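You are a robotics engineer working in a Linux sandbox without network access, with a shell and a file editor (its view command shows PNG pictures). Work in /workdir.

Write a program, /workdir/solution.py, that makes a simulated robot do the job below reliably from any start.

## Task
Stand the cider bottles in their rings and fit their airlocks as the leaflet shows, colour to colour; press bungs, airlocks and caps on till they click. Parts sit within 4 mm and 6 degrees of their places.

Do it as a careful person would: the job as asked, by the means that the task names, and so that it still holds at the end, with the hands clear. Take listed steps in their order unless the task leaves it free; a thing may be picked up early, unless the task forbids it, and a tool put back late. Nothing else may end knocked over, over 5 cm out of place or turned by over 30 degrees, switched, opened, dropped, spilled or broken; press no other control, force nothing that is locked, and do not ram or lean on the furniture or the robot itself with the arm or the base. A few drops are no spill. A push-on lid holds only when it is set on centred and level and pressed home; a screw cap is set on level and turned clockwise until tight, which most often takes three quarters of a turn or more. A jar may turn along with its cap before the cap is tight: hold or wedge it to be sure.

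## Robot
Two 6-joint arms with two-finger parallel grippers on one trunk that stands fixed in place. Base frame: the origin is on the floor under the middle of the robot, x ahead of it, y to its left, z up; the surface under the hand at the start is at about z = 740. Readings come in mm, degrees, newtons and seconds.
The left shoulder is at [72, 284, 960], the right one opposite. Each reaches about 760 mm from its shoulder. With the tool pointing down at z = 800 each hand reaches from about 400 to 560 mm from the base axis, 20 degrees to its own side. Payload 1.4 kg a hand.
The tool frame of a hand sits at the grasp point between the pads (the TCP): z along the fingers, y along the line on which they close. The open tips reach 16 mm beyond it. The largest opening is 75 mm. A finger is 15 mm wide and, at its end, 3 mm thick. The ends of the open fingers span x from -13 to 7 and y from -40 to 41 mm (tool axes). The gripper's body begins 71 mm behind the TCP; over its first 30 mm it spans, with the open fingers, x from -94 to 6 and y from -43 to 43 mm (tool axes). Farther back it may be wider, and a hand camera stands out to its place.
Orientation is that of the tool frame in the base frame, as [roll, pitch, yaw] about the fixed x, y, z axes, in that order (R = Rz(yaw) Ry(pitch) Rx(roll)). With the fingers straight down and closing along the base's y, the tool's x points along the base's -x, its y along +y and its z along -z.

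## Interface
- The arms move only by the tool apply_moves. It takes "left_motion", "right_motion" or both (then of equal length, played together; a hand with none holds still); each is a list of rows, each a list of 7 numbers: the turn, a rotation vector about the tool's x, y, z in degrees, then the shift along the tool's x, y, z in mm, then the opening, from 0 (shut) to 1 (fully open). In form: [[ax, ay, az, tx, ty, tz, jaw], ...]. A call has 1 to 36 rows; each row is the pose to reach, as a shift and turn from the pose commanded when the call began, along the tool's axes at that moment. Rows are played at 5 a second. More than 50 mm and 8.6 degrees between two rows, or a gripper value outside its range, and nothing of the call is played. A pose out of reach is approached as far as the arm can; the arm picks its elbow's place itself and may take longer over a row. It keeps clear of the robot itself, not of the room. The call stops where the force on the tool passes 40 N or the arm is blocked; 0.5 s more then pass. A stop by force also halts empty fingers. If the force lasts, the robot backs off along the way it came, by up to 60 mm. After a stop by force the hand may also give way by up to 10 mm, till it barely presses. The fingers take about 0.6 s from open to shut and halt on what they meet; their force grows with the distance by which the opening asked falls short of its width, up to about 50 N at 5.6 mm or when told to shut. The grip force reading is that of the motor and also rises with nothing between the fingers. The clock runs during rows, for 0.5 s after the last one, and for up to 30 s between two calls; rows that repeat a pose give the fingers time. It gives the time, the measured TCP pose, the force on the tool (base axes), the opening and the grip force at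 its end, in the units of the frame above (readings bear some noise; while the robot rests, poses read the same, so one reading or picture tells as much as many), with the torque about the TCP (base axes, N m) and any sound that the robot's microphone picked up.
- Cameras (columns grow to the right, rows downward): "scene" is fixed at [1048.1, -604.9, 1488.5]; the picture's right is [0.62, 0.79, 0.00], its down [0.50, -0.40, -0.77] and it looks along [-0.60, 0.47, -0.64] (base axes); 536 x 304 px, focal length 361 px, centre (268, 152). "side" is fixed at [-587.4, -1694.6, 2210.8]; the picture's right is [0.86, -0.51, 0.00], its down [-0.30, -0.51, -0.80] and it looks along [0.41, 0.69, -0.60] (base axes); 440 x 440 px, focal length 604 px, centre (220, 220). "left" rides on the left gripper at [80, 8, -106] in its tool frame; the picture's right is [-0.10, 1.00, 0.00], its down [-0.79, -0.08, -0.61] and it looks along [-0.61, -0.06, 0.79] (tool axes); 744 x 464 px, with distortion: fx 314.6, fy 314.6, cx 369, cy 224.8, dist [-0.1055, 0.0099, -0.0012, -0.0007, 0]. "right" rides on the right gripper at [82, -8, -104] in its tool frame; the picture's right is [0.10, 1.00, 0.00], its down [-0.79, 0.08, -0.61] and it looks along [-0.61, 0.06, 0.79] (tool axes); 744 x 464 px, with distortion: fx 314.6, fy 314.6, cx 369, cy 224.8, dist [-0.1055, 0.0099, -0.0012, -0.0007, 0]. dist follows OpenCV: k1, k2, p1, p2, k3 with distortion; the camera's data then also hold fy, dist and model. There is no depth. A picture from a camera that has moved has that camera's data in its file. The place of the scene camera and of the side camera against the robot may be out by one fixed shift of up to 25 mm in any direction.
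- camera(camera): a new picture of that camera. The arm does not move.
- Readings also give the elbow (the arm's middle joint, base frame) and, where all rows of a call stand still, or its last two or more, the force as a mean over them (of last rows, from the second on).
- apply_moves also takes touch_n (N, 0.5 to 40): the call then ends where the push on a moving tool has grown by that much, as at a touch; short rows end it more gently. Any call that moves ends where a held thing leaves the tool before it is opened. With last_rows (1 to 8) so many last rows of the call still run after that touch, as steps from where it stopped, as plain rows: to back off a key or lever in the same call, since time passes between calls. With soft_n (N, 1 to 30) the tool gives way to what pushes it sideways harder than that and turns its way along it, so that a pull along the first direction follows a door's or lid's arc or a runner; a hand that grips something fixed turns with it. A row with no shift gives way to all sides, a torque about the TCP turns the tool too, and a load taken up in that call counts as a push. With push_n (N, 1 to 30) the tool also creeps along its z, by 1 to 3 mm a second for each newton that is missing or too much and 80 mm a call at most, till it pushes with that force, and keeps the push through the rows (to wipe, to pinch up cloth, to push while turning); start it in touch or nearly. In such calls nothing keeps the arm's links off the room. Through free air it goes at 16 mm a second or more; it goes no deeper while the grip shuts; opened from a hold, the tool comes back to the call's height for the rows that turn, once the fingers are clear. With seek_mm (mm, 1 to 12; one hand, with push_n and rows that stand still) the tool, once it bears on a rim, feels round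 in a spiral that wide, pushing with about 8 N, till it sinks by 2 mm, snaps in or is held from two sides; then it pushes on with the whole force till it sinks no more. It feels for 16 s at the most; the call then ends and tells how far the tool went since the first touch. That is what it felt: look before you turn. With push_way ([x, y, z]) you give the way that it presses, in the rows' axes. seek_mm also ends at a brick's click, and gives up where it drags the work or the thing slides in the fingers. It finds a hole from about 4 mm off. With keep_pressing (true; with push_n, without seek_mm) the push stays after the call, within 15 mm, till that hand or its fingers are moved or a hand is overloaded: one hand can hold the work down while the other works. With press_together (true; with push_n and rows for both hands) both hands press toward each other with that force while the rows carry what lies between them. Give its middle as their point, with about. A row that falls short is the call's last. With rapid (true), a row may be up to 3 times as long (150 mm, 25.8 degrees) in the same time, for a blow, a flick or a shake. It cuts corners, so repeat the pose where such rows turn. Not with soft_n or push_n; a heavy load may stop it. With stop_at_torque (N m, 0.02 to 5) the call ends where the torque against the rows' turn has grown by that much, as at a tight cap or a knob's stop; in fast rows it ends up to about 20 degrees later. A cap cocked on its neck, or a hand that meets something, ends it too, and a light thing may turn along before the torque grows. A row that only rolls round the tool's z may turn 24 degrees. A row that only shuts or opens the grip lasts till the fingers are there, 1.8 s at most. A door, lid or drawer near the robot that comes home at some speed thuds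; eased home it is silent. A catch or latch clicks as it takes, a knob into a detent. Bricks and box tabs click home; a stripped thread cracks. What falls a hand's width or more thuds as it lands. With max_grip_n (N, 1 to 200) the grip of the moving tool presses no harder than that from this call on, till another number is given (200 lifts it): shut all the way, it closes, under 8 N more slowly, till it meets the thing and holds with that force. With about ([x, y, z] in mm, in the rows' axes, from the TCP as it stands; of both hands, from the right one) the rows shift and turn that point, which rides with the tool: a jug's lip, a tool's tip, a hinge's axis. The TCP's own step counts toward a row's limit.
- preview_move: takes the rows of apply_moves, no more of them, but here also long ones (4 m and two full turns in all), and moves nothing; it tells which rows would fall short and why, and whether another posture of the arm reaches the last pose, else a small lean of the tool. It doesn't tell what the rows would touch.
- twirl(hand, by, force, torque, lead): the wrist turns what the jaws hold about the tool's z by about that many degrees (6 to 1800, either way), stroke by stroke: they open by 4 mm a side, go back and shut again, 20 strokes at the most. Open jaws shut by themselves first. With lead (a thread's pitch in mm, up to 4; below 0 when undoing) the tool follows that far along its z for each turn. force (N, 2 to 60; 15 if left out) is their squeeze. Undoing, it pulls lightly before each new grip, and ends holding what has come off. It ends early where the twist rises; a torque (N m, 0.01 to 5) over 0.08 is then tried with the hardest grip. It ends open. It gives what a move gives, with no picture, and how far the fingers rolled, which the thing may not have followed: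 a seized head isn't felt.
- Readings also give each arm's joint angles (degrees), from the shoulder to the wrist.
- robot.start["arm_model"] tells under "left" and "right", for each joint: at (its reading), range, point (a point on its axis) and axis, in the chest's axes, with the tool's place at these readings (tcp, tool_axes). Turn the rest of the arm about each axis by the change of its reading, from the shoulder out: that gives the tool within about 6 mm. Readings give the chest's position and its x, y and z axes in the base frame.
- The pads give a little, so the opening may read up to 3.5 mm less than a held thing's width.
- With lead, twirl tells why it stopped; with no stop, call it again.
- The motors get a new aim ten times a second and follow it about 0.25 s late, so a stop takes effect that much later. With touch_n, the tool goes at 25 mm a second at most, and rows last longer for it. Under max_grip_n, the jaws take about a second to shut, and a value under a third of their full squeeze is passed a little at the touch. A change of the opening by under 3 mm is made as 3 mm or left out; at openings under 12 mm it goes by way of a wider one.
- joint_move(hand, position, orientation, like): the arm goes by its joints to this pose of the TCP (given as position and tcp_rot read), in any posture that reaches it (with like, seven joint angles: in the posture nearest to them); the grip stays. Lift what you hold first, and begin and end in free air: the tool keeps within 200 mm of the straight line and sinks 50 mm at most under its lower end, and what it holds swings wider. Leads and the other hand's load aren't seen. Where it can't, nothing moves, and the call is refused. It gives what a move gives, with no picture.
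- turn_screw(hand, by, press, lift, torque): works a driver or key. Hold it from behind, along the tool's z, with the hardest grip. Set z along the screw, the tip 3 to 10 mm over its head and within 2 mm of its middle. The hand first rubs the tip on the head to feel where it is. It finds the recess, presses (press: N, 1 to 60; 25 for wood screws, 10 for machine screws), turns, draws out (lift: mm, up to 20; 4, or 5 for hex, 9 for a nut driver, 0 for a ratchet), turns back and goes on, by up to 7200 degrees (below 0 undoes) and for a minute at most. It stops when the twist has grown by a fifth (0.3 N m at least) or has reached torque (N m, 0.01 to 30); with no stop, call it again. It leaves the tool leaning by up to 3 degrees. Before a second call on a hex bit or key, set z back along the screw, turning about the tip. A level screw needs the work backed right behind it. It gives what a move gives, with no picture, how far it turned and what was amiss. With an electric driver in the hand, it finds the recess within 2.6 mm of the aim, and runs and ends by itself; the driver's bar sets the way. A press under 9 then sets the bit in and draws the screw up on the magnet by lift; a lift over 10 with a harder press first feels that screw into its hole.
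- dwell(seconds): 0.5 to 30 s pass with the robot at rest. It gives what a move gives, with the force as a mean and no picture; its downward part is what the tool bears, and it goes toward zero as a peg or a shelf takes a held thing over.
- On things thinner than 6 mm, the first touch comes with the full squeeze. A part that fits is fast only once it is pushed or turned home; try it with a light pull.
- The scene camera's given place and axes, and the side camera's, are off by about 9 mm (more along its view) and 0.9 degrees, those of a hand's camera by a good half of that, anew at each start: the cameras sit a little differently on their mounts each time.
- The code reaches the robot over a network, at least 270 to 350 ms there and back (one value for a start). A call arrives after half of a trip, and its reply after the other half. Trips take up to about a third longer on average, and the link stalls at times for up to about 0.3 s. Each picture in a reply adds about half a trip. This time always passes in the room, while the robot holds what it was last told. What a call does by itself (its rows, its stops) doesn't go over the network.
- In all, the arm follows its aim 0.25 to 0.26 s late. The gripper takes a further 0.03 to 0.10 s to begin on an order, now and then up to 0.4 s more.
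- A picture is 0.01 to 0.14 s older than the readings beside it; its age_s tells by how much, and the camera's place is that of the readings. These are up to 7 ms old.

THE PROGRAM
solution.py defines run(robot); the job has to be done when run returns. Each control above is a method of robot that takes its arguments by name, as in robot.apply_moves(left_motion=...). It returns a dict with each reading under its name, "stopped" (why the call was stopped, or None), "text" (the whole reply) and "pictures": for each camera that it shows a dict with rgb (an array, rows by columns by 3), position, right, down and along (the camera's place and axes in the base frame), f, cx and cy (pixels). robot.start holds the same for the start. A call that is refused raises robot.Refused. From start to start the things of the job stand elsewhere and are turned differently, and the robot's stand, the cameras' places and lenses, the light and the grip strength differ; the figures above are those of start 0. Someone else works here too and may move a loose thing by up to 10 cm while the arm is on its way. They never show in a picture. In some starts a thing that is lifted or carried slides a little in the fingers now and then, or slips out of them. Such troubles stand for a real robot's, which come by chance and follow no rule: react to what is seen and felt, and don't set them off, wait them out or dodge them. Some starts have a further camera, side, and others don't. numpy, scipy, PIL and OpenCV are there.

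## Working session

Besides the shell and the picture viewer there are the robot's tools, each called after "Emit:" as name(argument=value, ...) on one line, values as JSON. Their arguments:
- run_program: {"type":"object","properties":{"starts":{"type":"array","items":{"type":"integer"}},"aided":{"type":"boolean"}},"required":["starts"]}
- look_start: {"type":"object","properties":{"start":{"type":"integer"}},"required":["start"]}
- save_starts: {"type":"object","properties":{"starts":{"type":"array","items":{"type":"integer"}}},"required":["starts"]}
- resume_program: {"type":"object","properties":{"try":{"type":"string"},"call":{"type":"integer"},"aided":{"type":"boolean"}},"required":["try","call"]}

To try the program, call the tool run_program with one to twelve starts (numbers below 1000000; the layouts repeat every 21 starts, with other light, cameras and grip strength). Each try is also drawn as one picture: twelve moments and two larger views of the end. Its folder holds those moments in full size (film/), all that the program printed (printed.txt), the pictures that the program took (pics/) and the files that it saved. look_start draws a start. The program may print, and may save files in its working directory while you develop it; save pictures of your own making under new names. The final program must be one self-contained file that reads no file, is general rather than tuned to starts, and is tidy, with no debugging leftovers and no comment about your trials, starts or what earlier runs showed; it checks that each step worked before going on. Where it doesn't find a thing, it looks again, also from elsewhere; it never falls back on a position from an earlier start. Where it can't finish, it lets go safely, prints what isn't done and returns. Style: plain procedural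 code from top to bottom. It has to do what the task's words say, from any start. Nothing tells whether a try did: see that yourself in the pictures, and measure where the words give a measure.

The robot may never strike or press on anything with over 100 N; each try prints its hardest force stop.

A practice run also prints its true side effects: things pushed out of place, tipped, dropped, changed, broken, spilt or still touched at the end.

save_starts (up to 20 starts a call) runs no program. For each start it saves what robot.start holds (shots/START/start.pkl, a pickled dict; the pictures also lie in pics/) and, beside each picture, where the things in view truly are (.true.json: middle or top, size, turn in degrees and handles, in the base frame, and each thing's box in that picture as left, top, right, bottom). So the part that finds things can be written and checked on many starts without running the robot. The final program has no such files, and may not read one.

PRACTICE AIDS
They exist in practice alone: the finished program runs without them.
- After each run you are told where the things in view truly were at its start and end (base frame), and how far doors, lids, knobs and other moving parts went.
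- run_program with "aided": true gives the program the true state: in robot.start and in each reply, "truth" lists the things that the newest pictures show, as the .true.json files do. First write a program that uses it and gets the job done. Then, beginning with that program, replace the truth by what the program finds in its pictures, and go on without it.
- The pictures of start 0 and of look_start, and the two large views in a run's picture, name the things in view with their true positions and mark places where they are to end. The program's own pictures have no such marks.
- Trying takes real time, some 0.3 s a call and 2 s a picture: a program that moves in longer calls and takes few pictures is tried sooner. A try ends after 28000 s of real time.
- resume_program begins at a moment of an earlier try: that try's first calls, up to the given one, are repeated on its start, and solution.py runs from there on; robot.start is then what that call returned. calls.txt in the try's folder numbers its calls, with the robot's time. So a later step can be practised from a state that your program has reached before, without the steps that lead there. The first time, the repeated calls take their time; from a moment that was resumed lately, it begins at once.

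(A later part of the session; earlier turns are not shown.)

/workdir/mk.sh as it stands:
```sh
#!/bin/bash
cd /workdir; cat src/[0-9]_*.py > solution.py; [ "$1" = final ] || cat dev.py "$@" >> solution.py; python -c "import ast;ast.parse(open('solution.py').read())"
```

```bash
cd /workdir && bash mk.sh && cat dev.py | head -80 && wc -l solution.py
```

```text
# ======== development wrapper
import pickle as _pk, time as _time, traceback as _tb
_LOG, _TRACE = [], []
def _truth(thing):
    T = [t for t in (world.reply.get("truth") or []) if t["name"].split()[-1] == thing.kind and (thing.colour in ("white", "yellow") or t["name"].startswith(thing.colour))]
    if not T: return ""
    pose = compose(tool_pose(thing.holder), thing.pose) if thing.holder else thing.pose
    if pose is None: return " true%s" % [t["centre"] for t in T]
    c = middle_of(thing, pose); t = min(T, key=lambda t: norm(np.array(t["centre"]) - c))
    return " est%s t%.0f err%s t%s" % (c.round(1), between(pose[1][:, 2], Z), (c - t["centre"]).round(1), t["tilt"])
def _say(*a): _TRACE.append("%3d %6.1f " % (len(_LOG), world.reply["t"]) + " ".join(map(str, a)))
def _name(t): return t.kind[:3] + "-" + t.colour[0] if hasattr(t, "kind") else t.name if hasattr(t, "name") else ""
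_ask = ask
_CAP = [1150, 16]
def ask(control, **kw):
    if len(_LOG) >= _CAP[0] or sum("PRINT" in x for x in _TRACE) > _CAP[1]: raise KeyError("dev cap")
    reply = _ask(control, **kw)
    r = dict(reply); world.reply = {**world.reply, **r}
    r["pictures"] = {k: dict(p, rgb=cv2.imencode(".png", np.ascontiguousarray(p["rgb"]), [cv2.IMWRITE_PNG_COMPRESSION, 1])[1]) for k, p in (r.get("pictures") or {}).items()}
    _LOG.append((kw, r))
    if r.get("heard") or r.get("stopped"): _say("   HEARD/STOP", r.get("heard"), r.get("stopped"))
    return reply
def _wrap(name, after=None):
    f = globals()[name]
    def g(*a, **k):
        if not after: _say(name, *[_name(x) for x in a], (a[1].arm.name[0], place_of(a[1].arm, compose(ground_frame(a[0].pose), a[1].tool)).round().tolist(), a[1].girth) if name == "pick" else "")
        r = f(*a, **k)
        if after: _say("  ", name, after(r, *a))
        return r
    globals()[name] = g
for _n in ("inspect", "tow", "pick", "put_down", "insert", "press", "search", "recover", "survey"): _wrap(_n)
_hollow = shows_hollow
def shows_hollow(view, thing, pose, end):
    r = _hollow(view, thing, pose, end)
    if thing.kind == "cap" and r > 0 and thing.pose and norm(thing.pose[0] - pose[0]) < 6 and norm(world.cov[slots(thing), slots(thing)].diagonal()[:2]) < 100: _say("     open", _name(thing), end)
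    return r
_fits = {}
_fit = fit
def fit(view, thing, reach=None):
    m = _fit(view, thing, reach); _fits[thing.slot] = m; return m
def _m(t): m = t.seen or _fits.get(t.slot); return "[%.2f n%d s%.1f]" % (m.score, m.count, m.surprise) if m else "[none]"
_wrap("look", lambda r, arm, *w: " | ".join(_name(t) + ("" if t.seen else " UNSEEN") + _m(t) + _truth(t) for t in w))
_wrap("settle", lambda r, arm, pose, *a: "miss%s trim%s" % ((tool_pose(arm)[0] - pose[0]).round(1), arm.trim.round(1)))
for _n in ("dip", "hook_on"): _wrap(_n, lambda r, arm, mouth, R: "%s %s" % ((mouth - foot_of(arm))[2] > 2, (foot_of(arm) - mouth).round(1)))
_wrap("sink", lambda r, *a: r); _wrap("find_slid", lambda r, v, t: "%s %s" % (r and round(r.score, 2), _truth(t)))
_wrap("shows_float", lambda r, v, b: "%s %s" % (r, sample(v.rgb, project(v, on_axis(b, 221) + np.outer([4, 0], unit((b.pose[0] - v.camera[0]) * [1, 1, 0])) - np.outer([0, 25], Z))).round().tolist())); _wrap("find_askew", lambda r, v, t: "%s %s" % (bool(r), _truth(t)))
_wrap("set_jaws", lambda r, arm, *a: "w%.1f f%.1f" % (arm.width, world.reply[arm.name + "_finger_force"]))
_wrap("push_until_click", lambda r, *a: r)
_wrap("locate", lambda r, t, *a: "%s %s %s" % (_name(t), r and round(r.score, 2), _truth(t)))
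_print = print
def print(*a): _say("PRINT", *a); _print(*[str(x)[:110] for x in a])
_run = run
def run(robot):
    t0 = _time.process_time(); np.set_printoptions(suppress=True, linewidth=200)
    start = dict(robot.start, pictures={k: dict(p, rgb=None) for k, p in robot.start["pictures"].items()}); world.reply = robot.start
    try: _run(robot)
    except Exception: _print(_tb.format_exc()[-900:] if 'dev cap' not in _tb.format_exc()[-30:] else 'DEV CAP')
    _print("calls %d pics %d t %.0f cpu %.0f" % (len(_LOG), sum("camera" in k for k, _ in _LOG), world.reply["t"], _time.process_time() - t0))
    open("trace.txt", "w").write("\n".join(_TRACE) + "\n"); _pk.dump((start, _LOG), open("log.pkl", "wb"))
2355 solution.py
```

Emit:
run_program(starts=[890718,158827,966866,848112,827596,385694,721464,225949,590090], aided=true)

```text
start 890718: the program ran to its end; ended at 1284 s after 661 calls; force stops 0; side effects: none; picture: runs/044_start890718/film.png
truly, at the start (base frame, mm): red trial bottle middle [318.0, 293.0, 812.0], turned 141.0 degrees; airlock float middle [376.0, -337.0, 762.0], turned -30.0 degrees; green trial bottle middle [598.0, 430.0, 812.0], turned -20.0 degrees; airlock float middle [379.0, 189.0, 762.0], turned -4.0 degrees; blue trial bottle middle [440.0, 383.0, 812.0], turned 132.0 degrees; airlock float middle [368.0, -383.0, 762.0], turned 164.0 degrees; red bung middle [713.0, -319.0, 753.0], turned -15.0 degrees; red airlock middle [475.0, -441.0, 757.0], turned -128.0 degrees; red airlock cap middle [547.0, -342.0, 747.0], turned -136.0 degrees; green bung middle [625.0, -393.0, 753.0], turned 76.0 degrees; green airlock middle [637.0, 56.0, 757.0], turned 70.0 degrees; green airlock cap middle [314.0, -169.0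, 747.0], turned -105.0 degrees; blue bung middle [369.0, -33.0, 753.0], turned -147.0 degrees; blue airlock middle [707.0, -170.0, 757.0], turned -88.0 degrees; blue airlock cap middle [666.0, -63.0, 747.0], turned -104.0 degrees; airlock rack middle [610.0, -200.0, 755.0], turned -90.0 degrees
truly, at the end (base frame, mm): red trial bottle middle [501.0, 200.0, 832.0], turned 110.0 degrees; airlock float middle [498.0, -1.0, 959.0], turned -41.0 degrees; green trial bottle middle [499.0, 99.0, 832.0], turned -59.0 degrees; airlock float middle [499.0, 201.0, 959.0], turned 3.0 degrees; blue trial bottle middle [499.0, 1.0, 832.0], turned 85.0 degrees; airlock float middle [497.0, 98.0, 959.0], turned -127.0 degrees; red bung middle [501.0, 200.0, 906.0], turned 55.0 degrees; red airlock middle [501.0, 200.0, 944.0], turned 159.0 degrees; red airlock cap middle [501.0, 200.0, 983.0], turned -52.0 degrees; green bung middle [499.0, 99.0, 906.0], turned 129.0 degrees; green airlock middle [499.0, 99.0, 944.0], turned 138.0 degrees; green airlock cap middle [499.0, 99.0, 983.0], turned -67.0 degrees; blue bung middle [499.0, 1.0, 906.0], turned -135.0 degrees; blue airlock middle [499.0, 1.0, 944.0], turned 130.0 degrees; blue airlock cap middle [499.0, 1.0, 983.0], turned -89.0 degrees
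All three bottles are fitted.
calls 661 pics 144 t 1284 cpu 98

start 158827: the program ran to its end; ended at 1207 s after 617 calls; force stops 0; side effects: none; picture: runs/044_start158827/film.png
truly, at the start (base frame, mm): red trial bottle middle [329.0, 678.0, 812.0], turned 75.0 degrees; airlock float middle [726.0, 338.0, 762.0], turned -26.0 degrees; green trial bottle middle [-4.0, 742.0, 812.0], turned 27.0 degrees; airlock float middle [488.0, 293.0, 762.0], turned 170.0 degrees; blue trial bottle middle [74.0, 649.0, 812.0], turned -171.0 degrees; airlock float middle [388.0, 488.0, 762.0], turned -143.0 degrees; red bung middle [565.0, 44.0, 753.0], turned 175.0 degrees; red airlock middle [415.0, 274.0, 757.0], turned -98.0 degrees; red airlock cap middle [762.0, 189.0, 747.0], turned 41.0 degrees; green bung middle [542.0, 524.0, 753.0], turned 126.0 degrees; green airlock middle [520.0, 426.0, 757.0], turned 73.0 degrees; green airlock cap middle [508.0, 204.0, 747.0], turned 159.0 degrees; blue bung middle [418.0, 106.0, 753.0], turned -105.0 degrees; blue airlock middle [488.0, 600.0, 758.0], turned 126.0 degrees; blue airlock cap middle [484.0, 545.0, 747.0], turned 132.0 degrees
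truly, at the end (base frame, mm): red trial bottle middle [247.0, 530.0, 832.0], turned 71.0 degrees; airlock float middle [247.0, 530.0, 959.0], turned 13.0 degrees; green trial bottle middle [318.0, 459.0, 832.0], turned -43.0 degrees; airlock float middle [317.0, 461.0, 959.0], turned -153.0 degrees; blue trial bottle middle [388.0, 390.0, 832.0], turned 118.0 degrees; airlock float middle [386.0, 389.0, 959.0], turned 144.0 degrees; red bung middle [247.0, 530.0, 906.0], turned -106.0 degrees; red airlock middle [247.0, 530.0, 944.0], turned -160.0 degrees; red airlock cap middle [247.0, 530.0, 983.0], turned 101.0 degrees; green bung middle [318.0, 459.0, 906.0], turned 133.0 degrees; green airlock middle [318.0, 459.0, 944.0], turned -170.0 degrees; green airlock cap middle [318.0, 459.0, 983.0], turned -157.0 degrees; blue bung middle [388.0, 390.0, 906.0], turned -60.0 degrees; blue airlock middle [388.0, 390.0, 944.0], turned -161.0 degrees; blue airlock cap middle [388.0, 390.0, 983.0], turned 108.0 degrees
white float: no free way
All three bottles are fitted.
calls 617 pics 143 t 1207 cpu 100

start 966866: the program ran to its end; ended at 2615 s after 1150 calls; force stops 0; side effects: cider lock green on the floor; picture: runs/044_start966866/film.png
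truly, at the start (base frame, mm): red trial bottle middle [421.0, 658.0, 812.0], turned 15.0 degrees; airlock float middle [536.0, 342.0, 762.0], turned -152.0 degrees; green trial bottle middle [555.0, 433.0, 812.0], turned -175.0 degrees; airlock float middle [721.0, -133.0, 762.0], turned -161.0 degrees; blue trial bottle middle [439.0, 491.0, 812.0], turned 1.0 degrees; airlock float middle [300.0, 118.0, 762.0], turned 156.0 degrees; red bung middle [735.0, -84.0, 753.0], turned -80.0 degrees; red airlock middle [620.0, -95.0, 757.0], turned 9.0 degrees; red airlock cap middle [559.0, -305.0, 747.0], turned -27.0 degrees; green bung middle [500.0, -180.0, 753.0], turned 57.0 degrees; green airlock middle [531.0, 110.0, 757.0], turned -131.0 degrees; green airlock cap middle [413.0, -134.0, 747.0], turned 85.0 degrees; blue bung middle [324.0, -59.0, 753.0], turned -131.0 degrees; blue airlock middle [639.0, 232.0, 757.0], turned 22.0 degrees; blue airlock cap middle [271.0, -152.0, 747.0], turned 92.0 degrees
truly, at the end (base frame, mm): red trial bottle middle [449.0, 348.0, 832.0], turned -34.0 degrees; airlock float middle [536.0, 342.0, 762.0], turned -152.0 degrees; green trial bottle middle [450.0, 250.0, 832.0], turned 162.0 degrees; airlock float middle [317.0, 213.0, 762.0], turned -112.0 degrees; blue trial bottle middle [450.0, 149.0, 832.0], turned -48.0 degrees; airlock float middle [300.0, 118.0, 762.0], turned 156.0 degrees; red bung middle [449.0, 348.0, 906.0], turned 25.0 degrees; red airlock middle [449.0, 348.0, 944.0], turned -164.0 degrees; red airlock cap middle [559.0, -305.0, 747.0], turned -27.0 degrees; green bung middle [450.0, 250.0, 906.0], turned 99.0 degrees; green airlock middle [-640.0, 976.0, 17.0], turned -130.0 degrees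; green airlock cap middle [413.0, -134.0, 747.0], turned 85.0 degrees; blue bung middle [450.0, 149.0, 906.0], turned -96.0 degrees; blue airlock middle [450.0, 149.0, 944.0], turned 72.0 degrees; blue airlock cap middle [271.0, -152.0, 747.0], turned 92.0 degrees
red bottle: it slipped from the fingers
blue bottle: it slipped from the fingers
red bottle: stopped in row 9 (left hand): the held thing left the tool; the commanded pose is now the measured
red bottle: it is not where it was
white float: it has moved
green airlock: it is not where it was
green airlock: not found
blue airlock: it has moved
green airlock: not found
green airlock: not found
green airlock: not found
green airlock: not found
green airlock: not found
green airlock: not found
DEV CAP
calls 1150 pics 406 t 2615 cpu 142

start 848112: the program ran to its end; ended at 1184 s after 652 calls; force stops 0; side effects: none; picture: runs/044_start848112/film.png
truly, at the start (base frame, mm): red trial bottle middle [300.0, 390.0, 812.0], turned -46.0 degrees; airlock float middle [599.0, 64.0, 762.0], turned -158.0 degrees; green trial bottle middle [401.0, 257.0, 812.0], turned 152.0 degrees; airlock float middle [691.0, -13.0, 762.0], turned 84.0 degrees; blue trial bottle middle [698.0, 323.0, 812.0], turned 107.0 degrees; airlock float middle [610.0, -109.0, 762.0], turned 139.0 degrees; red bung middle [452.0, -256.0, 753.0], turned -89.0 degrees; red airlock middle [652.0, -178.0, 757.0], turned -95.0 degrees; red airlock cap middle [518.0, -227.0, 747.0], turned -147.0 degrees; green bung middle [556.0, -467.0, 753.0], turned -137.0 degrees; green airlock middle [502.0, -369.0, 757.0], turned 85.0 degrees; green airlock cap middle [460.0, -497.0, 747.0], turned 53.0 degrees; blue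 bung middle [442.0, -347.0, 753.0], turned -4.0 degrees; blue airlock middle [689.0, -285.0, 757.0], turned -83.0 degrees; blue airlock cap middle [299.0, -242.0, 747.0], turned 108.0 degrees; airlock rack middle [598.0, -297.0, 755.0], turned -90.0 degrees
truly, at the end (base frame, mm): red trial bottle middle [500.0, 99.0, 832.0], turned -112.0 degrees; airlock float middle [496.0, -3.0, 959.0], turned -149.0 degrees; green trial bottle middle [499.0, -1.0, 832.0], turned 124.0 degrees; airlock float middle [500.0, 99.0, 959.0], turned 122.0 degrees; blue trial bottle middle [499.0, -101.0, 832.0], turned 63.0 degrees; airlock float middle [499.0, -103.0, 959.0], turned 112.0 degrees; red bung middle [500.0, 99.0, 906.0], turned -30.0 degrees; red airlock middle [500.0, 99.0, 944.0], turned -176.0 degrees; red airlock cap middle [500.0, 99.0, 983.0], turned -114.0 degrees; green bung middle [499.0, -1.0, 906.0], turned -79.0 degrees; green airlock middle [499.0, -1.0, 944.0], turned -145.0 degrees; green airlock cap middle [499.0, -1.0, 983.0], turned 113.0 degrees; blue bung middle [499.0, -101.0, 906.0], turned 27.0 degrees; blue airlock middle [499.0, -101.0, 944.0], turned -163.0 degrees; blue airlock cap middle [499.0, -101.0, 983.0], turned 79.0 degrees
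red bung: it lies badly in the fingers
All three bottles are fitted.
calls 652 pics 140 t 1184 cpu 83

start 827596: the program ran to its end; ended at 1244 s after 633 calls; force stops 0; side effects: none; picture: runs/044_start827596/film.png
truly, at the start (base frame, mm): red trial bottle middle [254.0, 376.0, 812.0], turned 31.0 degrees; airlock float middle [604.0, -92.0, 762.0], turned -86.0 degrees; green trial bottle middle [430.0, 594.0, 812.0], turned -20.0 degrees; airlock float middle [556.0, 168.0, 762.0], turned 19.0 degrees; blue trial bottle middle [586.0, 613.0, 812.0], turned -75.0 degrees; airlock float middle [474.0, 174.0, 762.0], turned 59.0 degrees; red bung middle [401.0, -42.0, 753.0], turned 84.0 degrees; red airlock middle [432.0, 13.0, 757.0], turned -82.0 degrees; red airlock cap middle [628.0, -162.0, 747.0], turned 27.0 degrees; green bung middle [543.0, -220.0, 753.0], turned 33.0 degrees; green airlock middle [612.0, -4.0, 757.0], turned -33.0 degrees; green airlock cap middle [341.0, 30.0, 747.0], turned -33.0 degrees; blue bung middle [688.0, -75.0, 753.0], turned 176.0 degrees; blue airlock middle [642.0, 153.0, 757.0], turned 104.0 degrees; blue airlock cap middle [580.0, 283.0, 747.0], turned 23.0 degrees; airlock rack middle [547.0, 46.0, 755.0], turned -86.0 degrees
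truly, at the end (base frame, mm): red trial bottle middle [450.0, 450.0, 832.0], turned 1.0 degrees; airlock float middle [449.0, 448.0, 959.0], turned -39.0 degrees; green trial bottle middle [450.0, 350.0, 832.0], turned -52.0 degrees; airlock float middle [450.0, 350.0, 959.0], turned 102.0 degrees; blue trial bottle middle [449.0, 250.0, 832.0], turned -114.0 degrees; airlock float middle [450.0, 249.0, 959.0], turned -32.0 degrees; red bung middle [450.0, 450.0, 906.0], turned 162.0 degrees; red airlock middle [450.0, 450.0, 944.0], turned 106.0 degrees; red airlock cap middle [450.0, 450.0, 983.0], turned 118.0 degrees; green bung middle [450.0, 350.0, 906.0], turned 86.0 degrees; green airlock middle [450.0, 350.0, 944.0], turned 160.0 degrees; green airlock cap middle [450.0, 350.0, 983.0], turned 19.0 degrees; blue bung middle [449.0, 250.0, 906.0], turned -138.0 degrees; blue airlock middle [449.0, 250.0, 944.0], turned 165.0 degrees; blue airlock cap middle [449.0, 250.0, 983.0], turned -31.0 degrees
blue cap: it has moved
All three bottles are fitted.
calls 633 pics 142 t 1244 cpu 105

start 385694: the program ran to its end; ended at 1277 s after 657 calls; force stops 0; side effects: none; picture: runs/044_start385694/film.png
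truly, at the start (base frame, mm): red trial bottle middle [348.0, 626.0, 812.0], turned 42.0 degrees; airlock float middle [365.0, -272.0, 762.0], turned -139.0 degrees; green trial bottle middle [353.0, 196.0, 812.0], turned 69.0 degrees; airlock float middle [689.0, 47.0, 762.0], turned -157.0 degrees; blue trial bottle middle [405.0, 333.0, 812.0], turned -5.0 degrees; airlock float middle [488.0, -81.0, 762.0], turned 90.0 degrees; red bung middle [570.0, -301.0, 753.0], turned 9.0 degrees; red airlock middle [659.0, 167.0, 757.0], turned 130.0 degrees; red airlock cap middle [385.0, -124.0, 747.0], turned -171.0 degrees; green bung middle [670.0, -42.0, 753.0], turned 92.0 degrees; green airlock middle [685.0, -281.0, 757.0], turned -129.0 degrees; green airlock cap middle [413.0, -38.0, 747.0], turned 127.0 degrees; blue bung middle [703.0, -166.0, 753.0], turned -35.0 degrees; blue airlock middle [504.0, -159.0, 757.0], turned -33.0 degrees; blue airlock cap middle [637.0, -328.0, 747.0], turned 175.0 degrees
truly, at the end (base frame, mm): red trial bottle middle [499.0, 300.0, 832.0], turned 24.0 degrees; airlock float middle [500.0, 101.0, 959.0], turned -107.0 degrees; green trial bottle middle [499.0, 201.0, 832.0], turned 75.0 degrees; airlock float middle [497.0, 301.0, 959.0], turned -106.0 degrees; blue trial bottle middle [500.0, 101.0, 832.0], turned -34.0 degrees; airlock float middle [499.0, 201.0, 959.0], turned 112.0 degrees; red bung middle [499.0, 300.0, 906.0], turned 96.0 degrees; red airlock middle [499.0, 300.0, 944.0], turned 166.0 degrees; red airlock cap middle [499.0, 300.0, 983.0], turned -118.0 degrees; green bung middle [499.0, 201.0, 906.0], turned 100.0 degrees; green airlock middle [499.0, 201.0, 944.0], turned -147.0 degrees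; green airlock cap middle [499.0, 201.0, 983.0], turned 158.0 degrees; blue bung middle [500.0, 101.0, 906.0], turned -14.0 degrees; blue airlock middle [500.0, 101.0, 944.0], turned 177.0 degrees; blue airlock cap middle [500.0, 101.0, 983.0], turned -140.0 degrees
All three bottles are fitted.
calls 657 pics 141 t 1276 cpu 93

start 721464: the program ran to its end; ended at 1401 s after 701 calls; force stops 0; side effects: none; picture: runs/044_start721464/film.png
truly, at the start (base frame, mm): red trial bottle middle [308.0, 357.0, 812.0], turned 43.0 degrees; airlock float middle [593.0, 228.0, 762.0], turned -39.0 degrees; green trial bottle middle [421.0, 272.0, 812.0], turned -125.0 degrees; airlock float middle [595.0, -16.0, 762.0], turned 85.0 degrees; blue trial bottle middle [365.0, 156.0, 812.0], turned -176.0 degrees; airlock float middle [710.0, -34.0, 762.0], turned 113.0 degrees; red bung middle [542.0, -431.0, 753.0], turned -129.0 degrees; red airlock middle [469.0, -431.0, 757.0], turned -168.0 degrees; red airlock cap middle [434.0, -288.0, 747.0], turned 81.0 degrees; green bung middle [683.0, -269.0, 753.0], turned -126.0 degrees; green airlock middle [552.0, -303.0, 757.0], turned 151.0 degrees; green airlock cap middle [359.0, 38.0, 747.0], turned -154.0 degrees; blue bung middle [678.0, 39.0, 753.0], turned 162.0 degrees; blue airlock middle [426.0, -196.0, 757.0], turned -142.0 degrees; blue airlock cap middle [282.0, -67.0, 747.0], turned -26.0 degrees
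truly, at the end (base frame, mm): red trial bottle middle [500.0, 198.0, 832.0], turned -3.0 degrees; airlock float middle [498.0, -2.0, 959.0], turned -27.0 degrees; green trial bottle middle [500.0, 99.0, 832.0], turned -149.0 degrees; airlock float middle [500.0, 98.0, 959.0], turned 28.0 degrees; blue trial bottle middle [501.0, -1.0, 832.0], turned 164.0 degrees; airlock float middle [502.0, 198.0, 959.0], turned -167.0 degrees; red bung middle [500.0, 198.0, 906.0], turned -39.0 degrees; red airlock middle [500.0, 198.0, 944.0], turned 167.0 degrees; red airlock cap middle [500.0, 198.0, 983.0], turned 126.0 degrees; green bung middle [500.0, 99.0, 906.0], turned -96.0 degrees; green airlock middle [500.0, 99.0, 944.0], turned 141.0 degrees; green airlock cap middle [500.0, 99.0, 983.0], turned -137.0 degrees; blue bung middle [501.0, -1.0, 906.0], turned 179.0 degrees; blue airlock middle [501.0, -1.0, 944.0], turned -134.0 degrees; blue airlock cap middle [501.0, -1.0, 983.0], turned 10.0 degrees
blue bottle: it slipped from the fingers
blue bottle: it slipped from the fingers
All three bottles are fitted.
calls 701 pics 152 t 1401 cpu 87

start 225949: the program ran to its end; ended at 1082 s after 596 calls; force stops 0; side effects: none; picture: runs/044_start225949/film.png
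truly, at the start (base frame, mm): red trial bottle middle [333.0, 676.0, 812.0], turned -108.0 degrees; airlock float middle [332.0, 320.0, 762.0], turned 8.0 degrees; green trial bottle middle [521.0, 682.0, 812.0], turned 90.0 degrees; airlock float middle [273.0, 175.0, 762.0], turned -177.0 degrees; blue trial bottle middle [623.0, 442.0, 812.0], turned 102.0 degrees; airlock float middle [583.0, 215.0, 762.0], turned -74.0 degrees; red bung middle [652.0, -16.0, 753.0], turned 48.0 degrees; red airlock middle [629.0, 103.0, 757.0], turned -27.0 degrees; red airlock cap middle [356.0, 122.0, 747.0], turned 38.0 degrees; green bung middle [629.0, 162.0, 753.0], turned -30.0 degrees; green airlock middle [557.0, 361.0, 757.0], turned -39.0 degrees; green airlock cap middle [249.0, -48.0, 747.0], turned 126.0 degrees; blue bung middle [366.0, -181.0, 753.0], turned -82.0 degrees; blue airlock middle [526.0, 173.0, 757.0], turned -76.0 degrees; blue airlock cap middle [474.0, -177.0, 747.0], turned 94.0 degrees; airlock rack middle [560.0, 50.0, 755.0], turned -90.0 degrees
truly, at the end (base frame, mm): red trial bottle middle [449.0, 449.0, 832.0], turned -141.0 degrees; airlock float middle [453.0, 349.0, 959.0], turned 25.0 degrees; green trial bottle middle [450.0, 350.0, 832.0], turned 57.0 degrees; airlock float middle [448.0, 249.0, 959.0], turned -146.0 degrees; blue trial bottle middle [449.0, 250.0, 832.0], turned 82.0 degrees; airlock float middle [448.0, 450.0, 959.0], turned -74.0 degrees; red bung middle [449.0, 449.0, 906.0], turned 95.0 degrees; red airlock middle [449.0, 449.0, 944.0], turned -140.0 degrees; red airlock cap middle [449.0, 449.0, 983.0], turned 90.0 degrees; green bung middle [450.0, 350.0, 906.0], turned -46.0 degrees; green airlock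 middle [450.0, 350.0, 944.0], turned 99.0 degrees; green airlock cap middle [450.0, 350.0, 983.0], turned -154.0 degrees; blue bung middle [449.0, 250.0, 906.0], turned -30.0 degrees; blue airlock middle [449.0, 250.0, 944.0], turned -84.0 degrees; blue airlock cap middle [449.0, 250.0, 983.0], turned 137.0 degrees
green bung: it has moved
green bung: it has moved
All three bottles are fitted.
calls 596 pics 134 t 1082 cpu 82

start 590090: the program ran to its end; ended at 1156 s after 593 calls; force stops 0; side effects: none; picture: runs/044_start590090/film.png
truly, at the start (base frame, mm): red trial bottle middle [500.0, 321.0, 812.0], turned 119.0 degrees; airlock float middle [456.0, -482.0, 762.0], turned 139.0 degrees; green trial bottle middle [604.0, 411.0, 812.0], turned -73.0 degrees; airlock float middle [342.0, -225.0, 762.0], turned 5.0 degrees; blue trial bottle middle [681.0, 137.0, 812.0], turned -54.0 degrees; airlock float middle [320.0, -400.0, 762.0], turned -173.0 degrees; red bung middle [754.0, -285.0, 753.0], turned 109.0 degrees; red airlock middle [483.0, -361.0, 757.0], turned -176.0 degrees; red airlock cap middle [451.0, -229.0, 747.0], turned -177.0 degrees; green bung middle [566.0, -329.0, 753.0], turned 58.0 degrees; green airlock middle [619.0, -227.0, 757.0], turned -5.0 degrees; green airlock cap middle [509.0, -557.0, 747.0], turned -62.0 degrees; blue bung middle [539.0, -268.0, 753.0], turned -8.0 degrees; blue airlock middle [367.0, -424.0, 757.0], turned -100.0 degrees; blue airlock cap middle [676.0, -194.0, 747.0], turned 58.0 degrees
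truly, at the end (base frame, mm): red trial bottle middle [550.0, 49.0, 832.0], turned 89.0 degrees; airlock float middle [551.0, 51.0, 959.0], turned -179.0 degrees; green trial bottle middle [550.0, -51.0, 832.0], turned -120.0 degrees; airlock float middle [550.0, -51.0, 959.0], turned 30.0 degrees; blue trial bottle middle [549.0, -149.0, 832.0], turned -108.0 degrees; red bung middle [550.0, 49.0, 906.0], turned 143.0 degrees; red airlock middle [550.0, 49.0, 944.0], turned -170.0 degrees; red airlock cap middle [550.0, 49.0, 983.0], turned -150.0 degrees; green bung middle [550.0, -51.0, 906.0], turned 89.0 degrees; green airlock middle [550.0, -51.0, 944.0], turned -121.0 degrees; green airlock cap middle [550.0, -51.0, 983.0], turned -4.0 degrees; blue bung middle [549.0, -149.0, 906.0], turned 6.0 degrees; blue airlock middle [549.0, -149.0, 944.0], turned -160.0 degrees; blue airlock cap middle [549.0, -149.0, 983.0], turned 55.0 degrees
red airlock: it slipped from the fingers
green cap: it has moved
green cap: it has moved
All three bottles are fitted.
calls 593 pics 136 t 1156 cpu 77
```

```bash
cd /workdir && grep -n -E "PRINT|HEARD|air-g|pick|tow|put_down" runs/044_start966866/trace.txt | cut -c1-230 | head -90
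```

```text
9: 37   75.6    locate air-g 0.97  est[529.2 111.  757.2] t91 err[-1.8  1.   0.2] t90
16: 51  127.0 pick air-g  ('l', [-22.0, 505.0, 761.0, 70.0, 16.0, 0.0], np.float64(34.0))
17: 54  148.5    look air-g[0.94 n113 s0.8] est[529.2 112.5 756.7] t91 err[-1.8  2.5 -0.3] t90
18: 56  151.4    look air-g[0.92 n113 s1.6] est[529.4 113.1 756.6] t91 err[-1.6  3.1 -0.4] t90
21: 60  160.2 put_down left  
22: 61  160.2    look air-g[0.92 n115 s0.9] est[529.1 113.5 788.8] t90 err[-0.9  2.5 -0.2] t90
23: 65  172.9    look air-g[0.90 n113 s0.7] est[258.9 585.8 782.6] t90 err[-8.1 -0.2 -0.4] t90
26: 69  180.3 pick bot-g  ('l', [16.0, 505.0, 875.0, 0.0, 36.0, 0.0], np.float64(34.0))
41: 96  227.0 pick bot-r  ('l', [46.0, 500.0, 875.0, 0.0, 36.0, 0.0], np.float64(34.0))
48:107  250.1    HEARD/STOP None stopped in row 12 (left hand): the held thing left the tool; the commanded pose is now the measured one
49:107  250.1 PRINT red bottle: it slipped from the fingers
51:108  251.8    HEARD/STOP thud, thud None
57:118  274.1 pick bot-b  ('l', [27.0, 416.0, 875.0, 0.0, 36.0, 0.0], np.float64(34.0))
62:126  289.8    HEARD/STOP None stopped in row 6 (left hand): the held thing left the tool; the commanded pose is now the measured one
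63:126  289.8 PRINT blue bottle: it slipped from the fingers
70:137  313.4 pick bot-b  ('l', [28.0, 411.0, 875.0, -0.0, 32.0, 0.0], np.float64(34.0))
85:162  356.7 pick bot-r  ('l', [61.0, 324.0, 777.0, 92.0, -24.0, 0.0], np.float64(66.0))
91:172  380.8 put_down left 
94:177  396.4    locate air-g None  true[[-640.0, 976.0, 17.0]]
99:182  404.8 pick bot-r  ('l', [33.0, 352.0, 875.0, 0.0, 32.0, 0.0], np.float64(34.0))
100:183  408.1    HEARD/STOP None stopped in row 9 (left hand): the held thing left the tool; the commanded pose is now the measured one
101:183  408.1 PRINT red bottle: stopped in row 9 (left hand): the held thing left the tool; the commanded pose is now the measured one
103:183  408.1 pick bot-r  ('l', [33.0, 352.0, 875.0, 20.0, 36.0, 0.0], np.float64(34.0))
105:185  410.6    locate air-g None  true[[-640.0, 976.0, 17.0]]
107:185  410.6 PRINT red bottle: it is not where it was
118:225  527.7    locate air-g None  true[[-640.0, 976.0, 17.0]]
120:225  527.7 pick bot-r  ('l', [49.0, 271.0, 776.0, 11.0, -28.0, 0.0], np.float64(66.0))
127:234  547.2 put_down left 
135:245  571.7 pick flo-w  ('l', [5.0, 539.0, 758.0, 14.0, 16.0, 0.0], np.float64(22.0))
138:249  583.3 PRINT white float: it has moved
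142:252  588.8 pick bot-r  ('l', [33.0, 352.0, 875.0, -10.0, 32.0, 0.0], np.float64(34.0))
143:256  597.2    locate air-g None  true[[-640.0, 976.0, 17.0]]
159:278  629.8 pick flo-w  ('r', [15.0, 677.0, 779.0, -0.0, 50.0, 0.0], np.float64(22.0))
164:290  655.8 put_down right bun-r 
166:295  668.5    locate air-g None  true[[-640.0, 976.0, 17.0]]
171:301  678.5 pick bun-r  ('r', [18.0, 698.0, 765.0, 20.0, 56.0, 0.0], np.float64(34.0))
176:313  702.9 put_down right  
182:323  723.3 pick bun-r  ('l', [-53.0, 346.0, 770.0, 0.0, 16.0, 0.0], np.float64(34.0))
200:359  787.3    HEARD/STOP snap None
202:361  791.2 pick bun-g  ('l', [-47.0, 644.0, 768.0, 0.0, 42.0, 0.0], np.float64(34.0))
219:398  853.2    HEARD/STOP snap None
221:400  857.1 pick bun-b  ('l', [-54.0, 442.0, 770.0, -0.0, 16.0, 0.0], np.float64(34.0))
238:438  914.7    HEARD/STOP snap None
240:440  918.6 pick air-g  ('l', [55.0, 353.0, 761.0, 0.0, -20.0, 0.0], np.float64(34.0))
241:443  926.8    locate air-g None  true[[-640.0, 976.0, 17.0]]
242:443  926.8    look air-g UNSEEN[none] est[262.1 586.5 757.1] t90 err[ 902.1 -389.5  740.1] t91
243:443  926.8 PRINT green airlock: it is not where it was
245:443  926.8 search air-g 
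246:447  935.9    locate air-g None  true[[-640.0, 976.0, 17.0]]
247:449  944.3    locate air-g None  true[[-640.0, 976.0, 17.0]]
248:453  952.6    locate air-g None  true[[-640.0, 976.0, 17.0]]
249:459  967.6    locate air-g None  true[[-640.0, 976.0, 17.0]]
250:467  985.2    locate air-g None  true[[-640.0, 976.0, 17.0]]
251:480 1017.4    locate air-g None  true[[-640.0, 976.0, 17.0]]
252:512 1096.7    locate air-g None  true[[-640.0, 976.0, 17.0]]
253:512 1096.7 PRINT green airlock: not found
255:512 1096.7 pick air-r  ('r', [22.0, 608.0, 763.0, 61.0, 32.0, -10.0], np.float64(17.0))
260:523 1123.5 put_down right  
265:532 1139.6 pick air-r  ('l', [-50.0, 365.0, 761.0, -36.0, -20.0, 0.0], np.float64(34.0))
283:574 1221.9    HEARD/STOP snap None
286:577 1228.1 pick air-b  ('l', [-6.0, 577.0, 759.0, -55.0, 36.0, 0.0], np.float64(34.0))
289:582 1238.3 PRINT blue airlock: it has moved
291:582 1238.3 pick air-b  ('l', [-14.0, 523.0, 761.0, -69.0, 16.0, 0.0], np.float64(34.0))
296:591 1261.3 put_down left  
302:601 1288.5 pick air-b  ('l', [38.0, 349.0, 761.0, -80.0, -16.0, 0.0], np.float64(34.0))
320:640 1363.8    HEARD/STOP snap None
323:643 1370.0 search air-g 
324:648 1382.5    locate air-g None  true[[-640.0, 976.0, 17.0]]
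325:650 1390.7    locate air-g None  true[[-640.0, 976.0, 17.0]]
326:654 1399.1    locate air-g None  true[[-640.0, 976.0, 17.0]]
327:660 1414.2    locate air-g None  true[[-640.0, 976.0, 17.0]]
328:670 1434.6    locate air-g None  true[[-640.0, 976.0, 17.0]]
329:685 1470.0    locate air-g None  true[[-640.0, 976.0, 17.0]]
330:717 1549.4    locate air-g None  true[[-640.0, 976.0, 17.0]]
331:717 1549.4 PRINT green airlock: not found
333:717 1549.4 search air-g 
334:722 1563.5    locate air-g None  true[[-640.0, 976.0, 17.0]]
335:724 1571.8    locate air-g None  true[[-640.0, 976.0, 17.0]]
336:728 1580.1    locate air-g None  true[[-640.0, 976.0, 17.0]]
337:734 1595.1    locate air-g None  true[[-640.0, 976.0, 17.0]]
338:744 1615.5    locate air-g None  true[[-640.0, 976.0, 17.0]]
339:759 1650.9    locate air-g None  true[[-640.0, 976.0, 17.0]]
340:791 1730.4    locate air-g None  true[[-640.0, 976.0, 17.0]]
341:791 1730.4 PRINT green airlock: not found
343:791 1730.4 search air-g 
344:796 1744.6    locate air-g None  true[[-640.0, 976.0, 17.0]]
345:798 1752.8    locate air-g None  true[[-640.0, 976.0, 17.0]]
346:802 1761.2    locate air-g None  true[[-640.0, 976.0, 17.0]]
347:808 1776.2    locate air-g None  true[[-640.0, 976.0, 17.0]]
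348:818 1797.5    locate air-g None  true[[-640.0, 976.0, 17.0]]
```

View /workdir/runs/044_start966866/film.png

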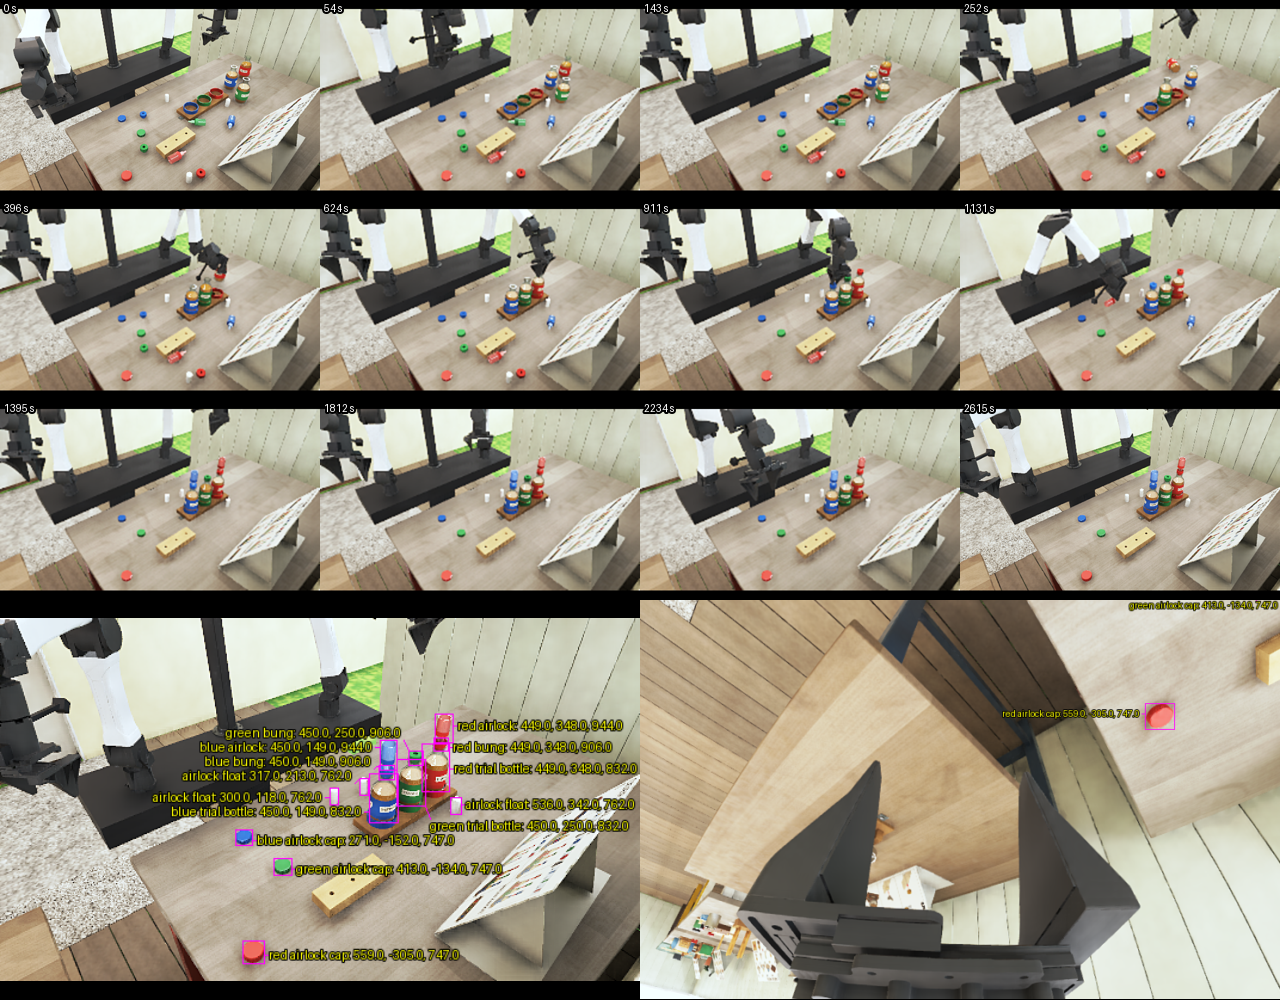

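```bash
cd /workdir && sed -n 14,135p runs/044_start966866/trace.txt | cut -c1-200; cat pc.py | head -30
```

```text
 37   75.6    locate flo-w 1.0  est[298.5 116.3 762.3] t0 err[-1.5 -1.7  0.3] t0
 51  127.0    locate air-r 0.74  est[620.8 -90.2 756.8] t89 err[ 0.8  4.8 -0.2] t90
 51  127.0 pick air-g  ('l', [-22.0, 505.0, 761.0, 70.0, 16.0, 0.0], np.float64(34.0))
 54  148.5    look air-g[0.94 n113 s0.8] est[529.2 112.5 756.7] t91 err[-1.8  2.5 -0.3] t90
 56  151.4    look air-g[0.92 n113 s1.6] est[529.4 113.1 756.6] t91 err[-1.6  3.1 -0.4] t90
 58  154.9    settle miss[ 0.   0.1 -1. ] trim[ 0.1  0.3 -0.2  0.   0.1  0. ]
 59  158.0    set_jaws w32.0 f17.1
 60  160.2 put_down left  
 61  160.2    look air-g[0.92 n115 s0.9] est[529.1 113.5 788.8] t90 err[-0.9  2.5 -0.2] t90
 65  172.9    look air-g[0.90 n113 s0.7] est[258.9 585.8 782.6] t90 err[-8.1 -0.2 -0.4] t90
 66  175.1    settle miss[-0.3  0.1  1.1] trim[0. 0. 0. 0. 0. 0.]
 68  178.4    set_jaws w52.1 f0.0
 69  180.3 pick bot-g  ('l', [16.0, 505.0, 875.0, 0.0, 36.0, 0.0], np.float64(34.0))
 72  190.8    look bot-g[0.91 n68 s1.7] est[549.1 436.6 813.2] t1 err[-5.9  3.6  1.2] t0
 74  193.6    look bot-g[0.89 n56 s0.6] est[548.9 436.7 813.2] t0 err[-6.1  3.7  1.2] t0
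 76  197.1    settle miss[ 0.4 -0.3  0.2] trim[ 0.1  0.2 -0.1 -0.1  0.1  0.1]
 77  199.4    set_jaws w33.3 f35.1
 78  201.6 insert left rin-g 
 79  201.6    look bot-g[0.88 n49 s1.0] est[545.9 436.2 844.6] t1 err[-7.1  4.2  0.6] t1
 82  208.8    look bot-g[0.94 n44 s0.5] est[413.7 255.9 865.3] t1 err[-4.3  0.9  2.3] t1 | rin-g UNSEEN[none]
 84  211.4    look bot-g[0.91 n53 s0.6] est[443.6 250.5 866.7] t1 err[-4.4  1.5  1.7] t1 | rin-g UNSEEN[none]
 89  218.0    settle miss[-0.1  0.1  0.7] trim[ 0.3  0.1 -0.3 -0.4  0.2  0. ]
 90  219.3    dip True [-1.2  0.8 -4. ]
 92  221.5    look bot-g[0.91 n42 s1.1] est[446.9 251.9 835.1] t1 err[-4.1  1.9  2.1] t1 | rin-g UNSEEN[none]
 92  221.5    sink True
 94  225.2    set_jaws w53.5 f0.0
 96  227.0    look bot-g[0.78 n43 s1.5] est[446.4 252.  833.1] t0 err[-3.6  2.   1.1] t0
 96  227.0 pick bot-r  ('l', [46.0, 500.0, 875.0, 0.0, 36.0, 0.0], np.float64(34.0))
100  236.2    look bot-r[0.90 n71 s1.5] est[411.3 659.6 812.6] t1 err[-9.7  1.6  0.6] t0
102  239.0    look bot-r[0.85 n53 s1.0] est[411.3 659.6 812.6] t1 err[-9.7  1.6  0.6] t0
103  241.3    settle miss[-0.1 -0.7  0.1] trim[0. 0. 0. 0. 0. 0.]
104  243.4    set_jaws w33.7 f34.9
105  245.7 insert left rin-r 
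106  245.7    look bot-r[0.82 n46 s2.1] est[409.6 657.7 844.9] t1 err[-9.4  2.7  0.9] t1
107  250.1    HEARD/STOP None stopped in row 12 (left hand): the held thing left the tool; the commanded pose is now the measured one
107  250.1 PRINT red bottle: it slipped from the fingers
107  250.1 recover 
108  251.8    HEARD/STOP thud, thud None
108  251.8    set_jaws w34.0 f0.1
108  251.8 search bot-r 
112  258.5    locate bot-r None  true[[216.0, 589.0, 773.0]]
114  265.8    locate bot-r None  true[[216.0, 589.0, 773.0]]
118  274.1    locate bot-r 0.82  est[208.7 588.5 773. ] t93 err[-7.3 -0.5  0. ] t90
118  274.1 pick bot-b  ('l', [27.0, 416.0, 875.0, 0.0, 36.0, 0.0], np.float64(34.0))
121  280.4    look bot-b[0.90 n79 s1.7] est[431.6 493.  813. ] t1 err[-7.4  2.   1. ] t0
123  283.2    look bot-b[0.85 n55 s1.3] est[431.3 492.6 813.1] t0 err[-7.7  1.6  1.1] t0
124  285.6    settle miss[-0.1 -0.3 -0.2] trim[0. 0. 0. 0. 0. 0.]
125  287.9    set_jaws w33.7 f35.3
126  289.8    HEARD/STOP None stopped in row 6 (left hand): the held thing left the tool; the commanded pose is now the measured one
126  289.8 PRINT blue bottle: it slipped from the fingers
126  289.8 recover 
127  291.6    set_jaws w34.6 f0.1
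127  291.6 search bot-b 
131  298.3    locate bot-b None  true[[434.0, 490.0, 812.0]]
133  305.2    locate bot-b None  true[[434.0, 490.0, 812.0]]
137  313.4    locate bot-b 0.88  est[426.1 491.7 812.9] t0 err[-7.9  1.7  0.9] t0
137  313.4 pick bot-b  ('l', [28.0, 411.0, 875.0, -0.0, 32.0, 0.0], np.float64(34.0))
139  317.6    look bot-b[0.89 n78 s2.0] est[426.5 491.7 813. ] t0 err[-7.5  1.7  1. ] t0
141  320.6    look bot-b[0.88 n57 s1.3] est[426.  491.6 813.1] t0 err[-8.   1.6  1.1] t0
143  324.0    settle miss[ 0.  -0.3  0.7] trim[-0.1  0.1  0.2 -0.4 -0.1  0.2]
144  326.1    set_jaws w33.7 f34.7
145  328.3 insert left rin-b 
146  328.3    look bot-b[0.86 n50 s1.4] est[423.6 490.6 844.1] t1 err[-7.4  1.6  1.1] t1
150  340.1    look bot-b[0.80 n33 s0.4] est[416.4 162.  866.6] t1 err[-2.6  2.   0.6] t0 | rin-b UNSEEN[none]
152  342.9    look bot-b[0.88 n50 s0.5] est[445.5 151.2 867.5] t0 err[-2.5  2.2  0.5] t0 | rin-b UNSEEN[none]
155  347.3    settle miss[-0.1 -0.1  0.1] trim[-0.   0.2 -0.2 -0.5 -0.1  0.2]
156  348.5    dip True [ 0.5 -0.1 -4.3]
158  350.8    look bot-b[0.79 n30 s0.5] est[447.4 151.1 833.4] t1 err[-2.6  2.1  0.4] t0 | rin-b UNSEEN[none]
158  350.8    sink True
160  354.8    set_jaws w53.8 f0.0
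162  356.7    look bot-b[0.87 n46 s1.0] est[447.4 151.3 833.4] t0 err[-2.6  2.3  1.4] t0
162  356.7 pick bot-r  ('l', [61.0, 324.0, 777.0, 92.0, -24.0, 0.0], np.float64(66.0))
166  370.1    look bot-r[0.84 n81 s0.9] est[204.4 589.8 772.1] t90 err[-11.6   0.8  -0.9] t90
168  372.9    locate bot-r None  true[[216.0, 589.0, 773.0]]
168  372.9    look bot-r[0.68 n61 s3.0] est[204.  591.6 769.8] t90 err[-12.    2.6  -3.2] t90
170  376.5    settle miss[ 0.2 -0.5 -0.9] trim[ 0.2  0.   0.2 -0.1  0.1  0.2]
171  378.3    set_jaws w65.0 f34.6
172  380.8 put_down left 
173  380.8    find_slid None  est[204.  592.7 802.3] t90 err[-11.   -0.3  -3.7] t89
173  380.8    look bot-r[0.70 n63 s2.8] est[204.  592.7 802.3] t90 err[-11.   -0.3  -3.7] t89
177  396.4    locate air-g None  true[[-640.0, 976.0, 17.0]]
177  396.4    find_slid 0.76  est[357.3 494.9 836.6] t0 err[-2.7  5.9  3.6] t0
177  396.4    look bot-r[0.76 n68 s2.0] est[357.3 494.9 836.6] t0 err[-2.7  5.9  3.6] t0
178  398.6    settle miss[-0.9 -0.7 -1.5] trim[0. 0. 0. 0. 0. 0.]
181  403.0    set_jaws w74.9 f0.2
182  404.8 pick bot-r  ('l', [33.0, 352.0, 875.0, 0.0, 32.0, 0.0], np.float64(34.0))
183  408.1    HEARD/STOP None stopped in row 9 (left hand): the held thing left the tool; the commanded pose is now the measured one
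183  408.1 PRINT red bottle: stopped in row 9 (left hand): the held thing left the tool; the commanded pose is now the measured one
183  408.1 recover 
183  408.1 pick bot-r  ('l', [33.0, 352.0, 875.0, 20.0, 36.0, 0.0], np.float64(34.0))
185  410.6    locate bot-r None  true[[247.0, 512.0, 773.0]]
185  410.6    locate air-g None  true[[-640.0, 976.0, 17.0]]
185  410.6    look bot-r UNSEEN[none] est[356.3 494.  812.5] t0 err[109.3 -18.   39.5] t90
185  410.6 PRINT red bottle: it is not where it was
185  410.6 recover 
185  410.6 search bot-r 
189  418.6    locate bot-r None  true[[247.0, 512.0, 773.0]]
191  425.9    locate bot-r None  true[[247.0, 512.0, 773.0]]
195  435.0    locate bot-r None  true[[247.0, 512.0, 773.0]]
201  449.5    locate bot-r None  true[[247.0, 512.0, 773.0]]
209  474.7    locate bot-r None  true[[247.0, 512.0, 773.0]]
223  519.9    locate bot-r 0.91  est[241.8 513.  772.2] t91 err[-5.2  1.  -0.8] t90
223  519.9 inspect bot-r 
225  527.7    locate bot-r None  true[[247.0, 512.0, 773.0]]
225  527.7    locate air-g None  true[[-640.0, 976.0, 17.0]]
225  527.7    look bot-r[0.67 n60 s2.7] est[241.4 512.8 772. ] t91 err[-5.6  0.8 -1. ] t90
225  527.7 pick bot-r  ('l', [49.0, 271.0, 776.0, 11.0, -28.0, 0.0], np.float64(66.0))
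228  536.7    locate bot-r None  true[[247.0, 512.0, 773.0]]
228  536.7    look bot-r[0.57 n51 s2.9] est[240.9 513.7 771.8] t91 err[-6.1  1.7 -1.2] t90
230  539.5    locate bot-r None  true[[247.0, 512.0, 773.0]]
230  539.5    look bot-r[0.69 n62 s2.2] est[240.8 514.2 771.6] t91 err[-6.2  2.2 -1.4] t90
232  543.0    settle miss[ 0.1 -0.4 -0.3] trim[ 0.1 -0.1  0.4 -0.5  0.1  0.2]
233  544.9    set_jaws w64.4 f34.5
234  547.2 put_down left 
235  547.2    find_slid None  est[241.8 516.1 802.6] t90 err[-6.2  3.1 -1.4] t89
235  547.2    look bot-r[0.57 n51 s1.4] est[241.8 516.1 802.6] t90 err[-6.2  3.1 -1.4] t89
239  561.8    locate flo-w 0.92  est[588.4 347.7 751.1] t99 err[ 52.4   5.7 -10.9] t0
239  561.8    find_slid None  est[355.2 493.  835.3] t1 err[-3.8  2.   2.3] t1
239  561.8    look bot-r[0.56 n50 s2.1] est[355.2 493.  835.3] t1 err[-3.8  2.   2.3] t1
241  565.2    settle miss[-0.1 -0.3 -0.4] trim[-0.1  0.1  0.2 -0.9  0.1 -0.4]
244  569.8    set_jaws w74.9 f0.1
245  571.7 pick flo-w  ('l', [5.0, 539.0, 758.0, 14.0, 16.0, 0.0], np.float64(22.0))
"""pc.py RUN scale call...: pictures by call number"""
import sys,pickle,cv2,util
s,L=pickle.load(open(f'runs/{sys.argv[1]}/log.pkl','rb')); sc=float(sys.argv[2]); ims=[]
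for n in sys.argv[3:]:
    p=list(L[int(n)-1][1]['pictures'].values())[0]
    ims.append(cv2.resize(cv2.imdecode(p['rgb'],cv2.IMREAD_UNCHANGED)[::-1,::-1][60:,150:600],None,fx=sc,fy=sc,interpolation=cv2.INTER_AREA))
util.sheet(ims,'view/a.png',min(len(ims),5),sys.argv[3:])
```

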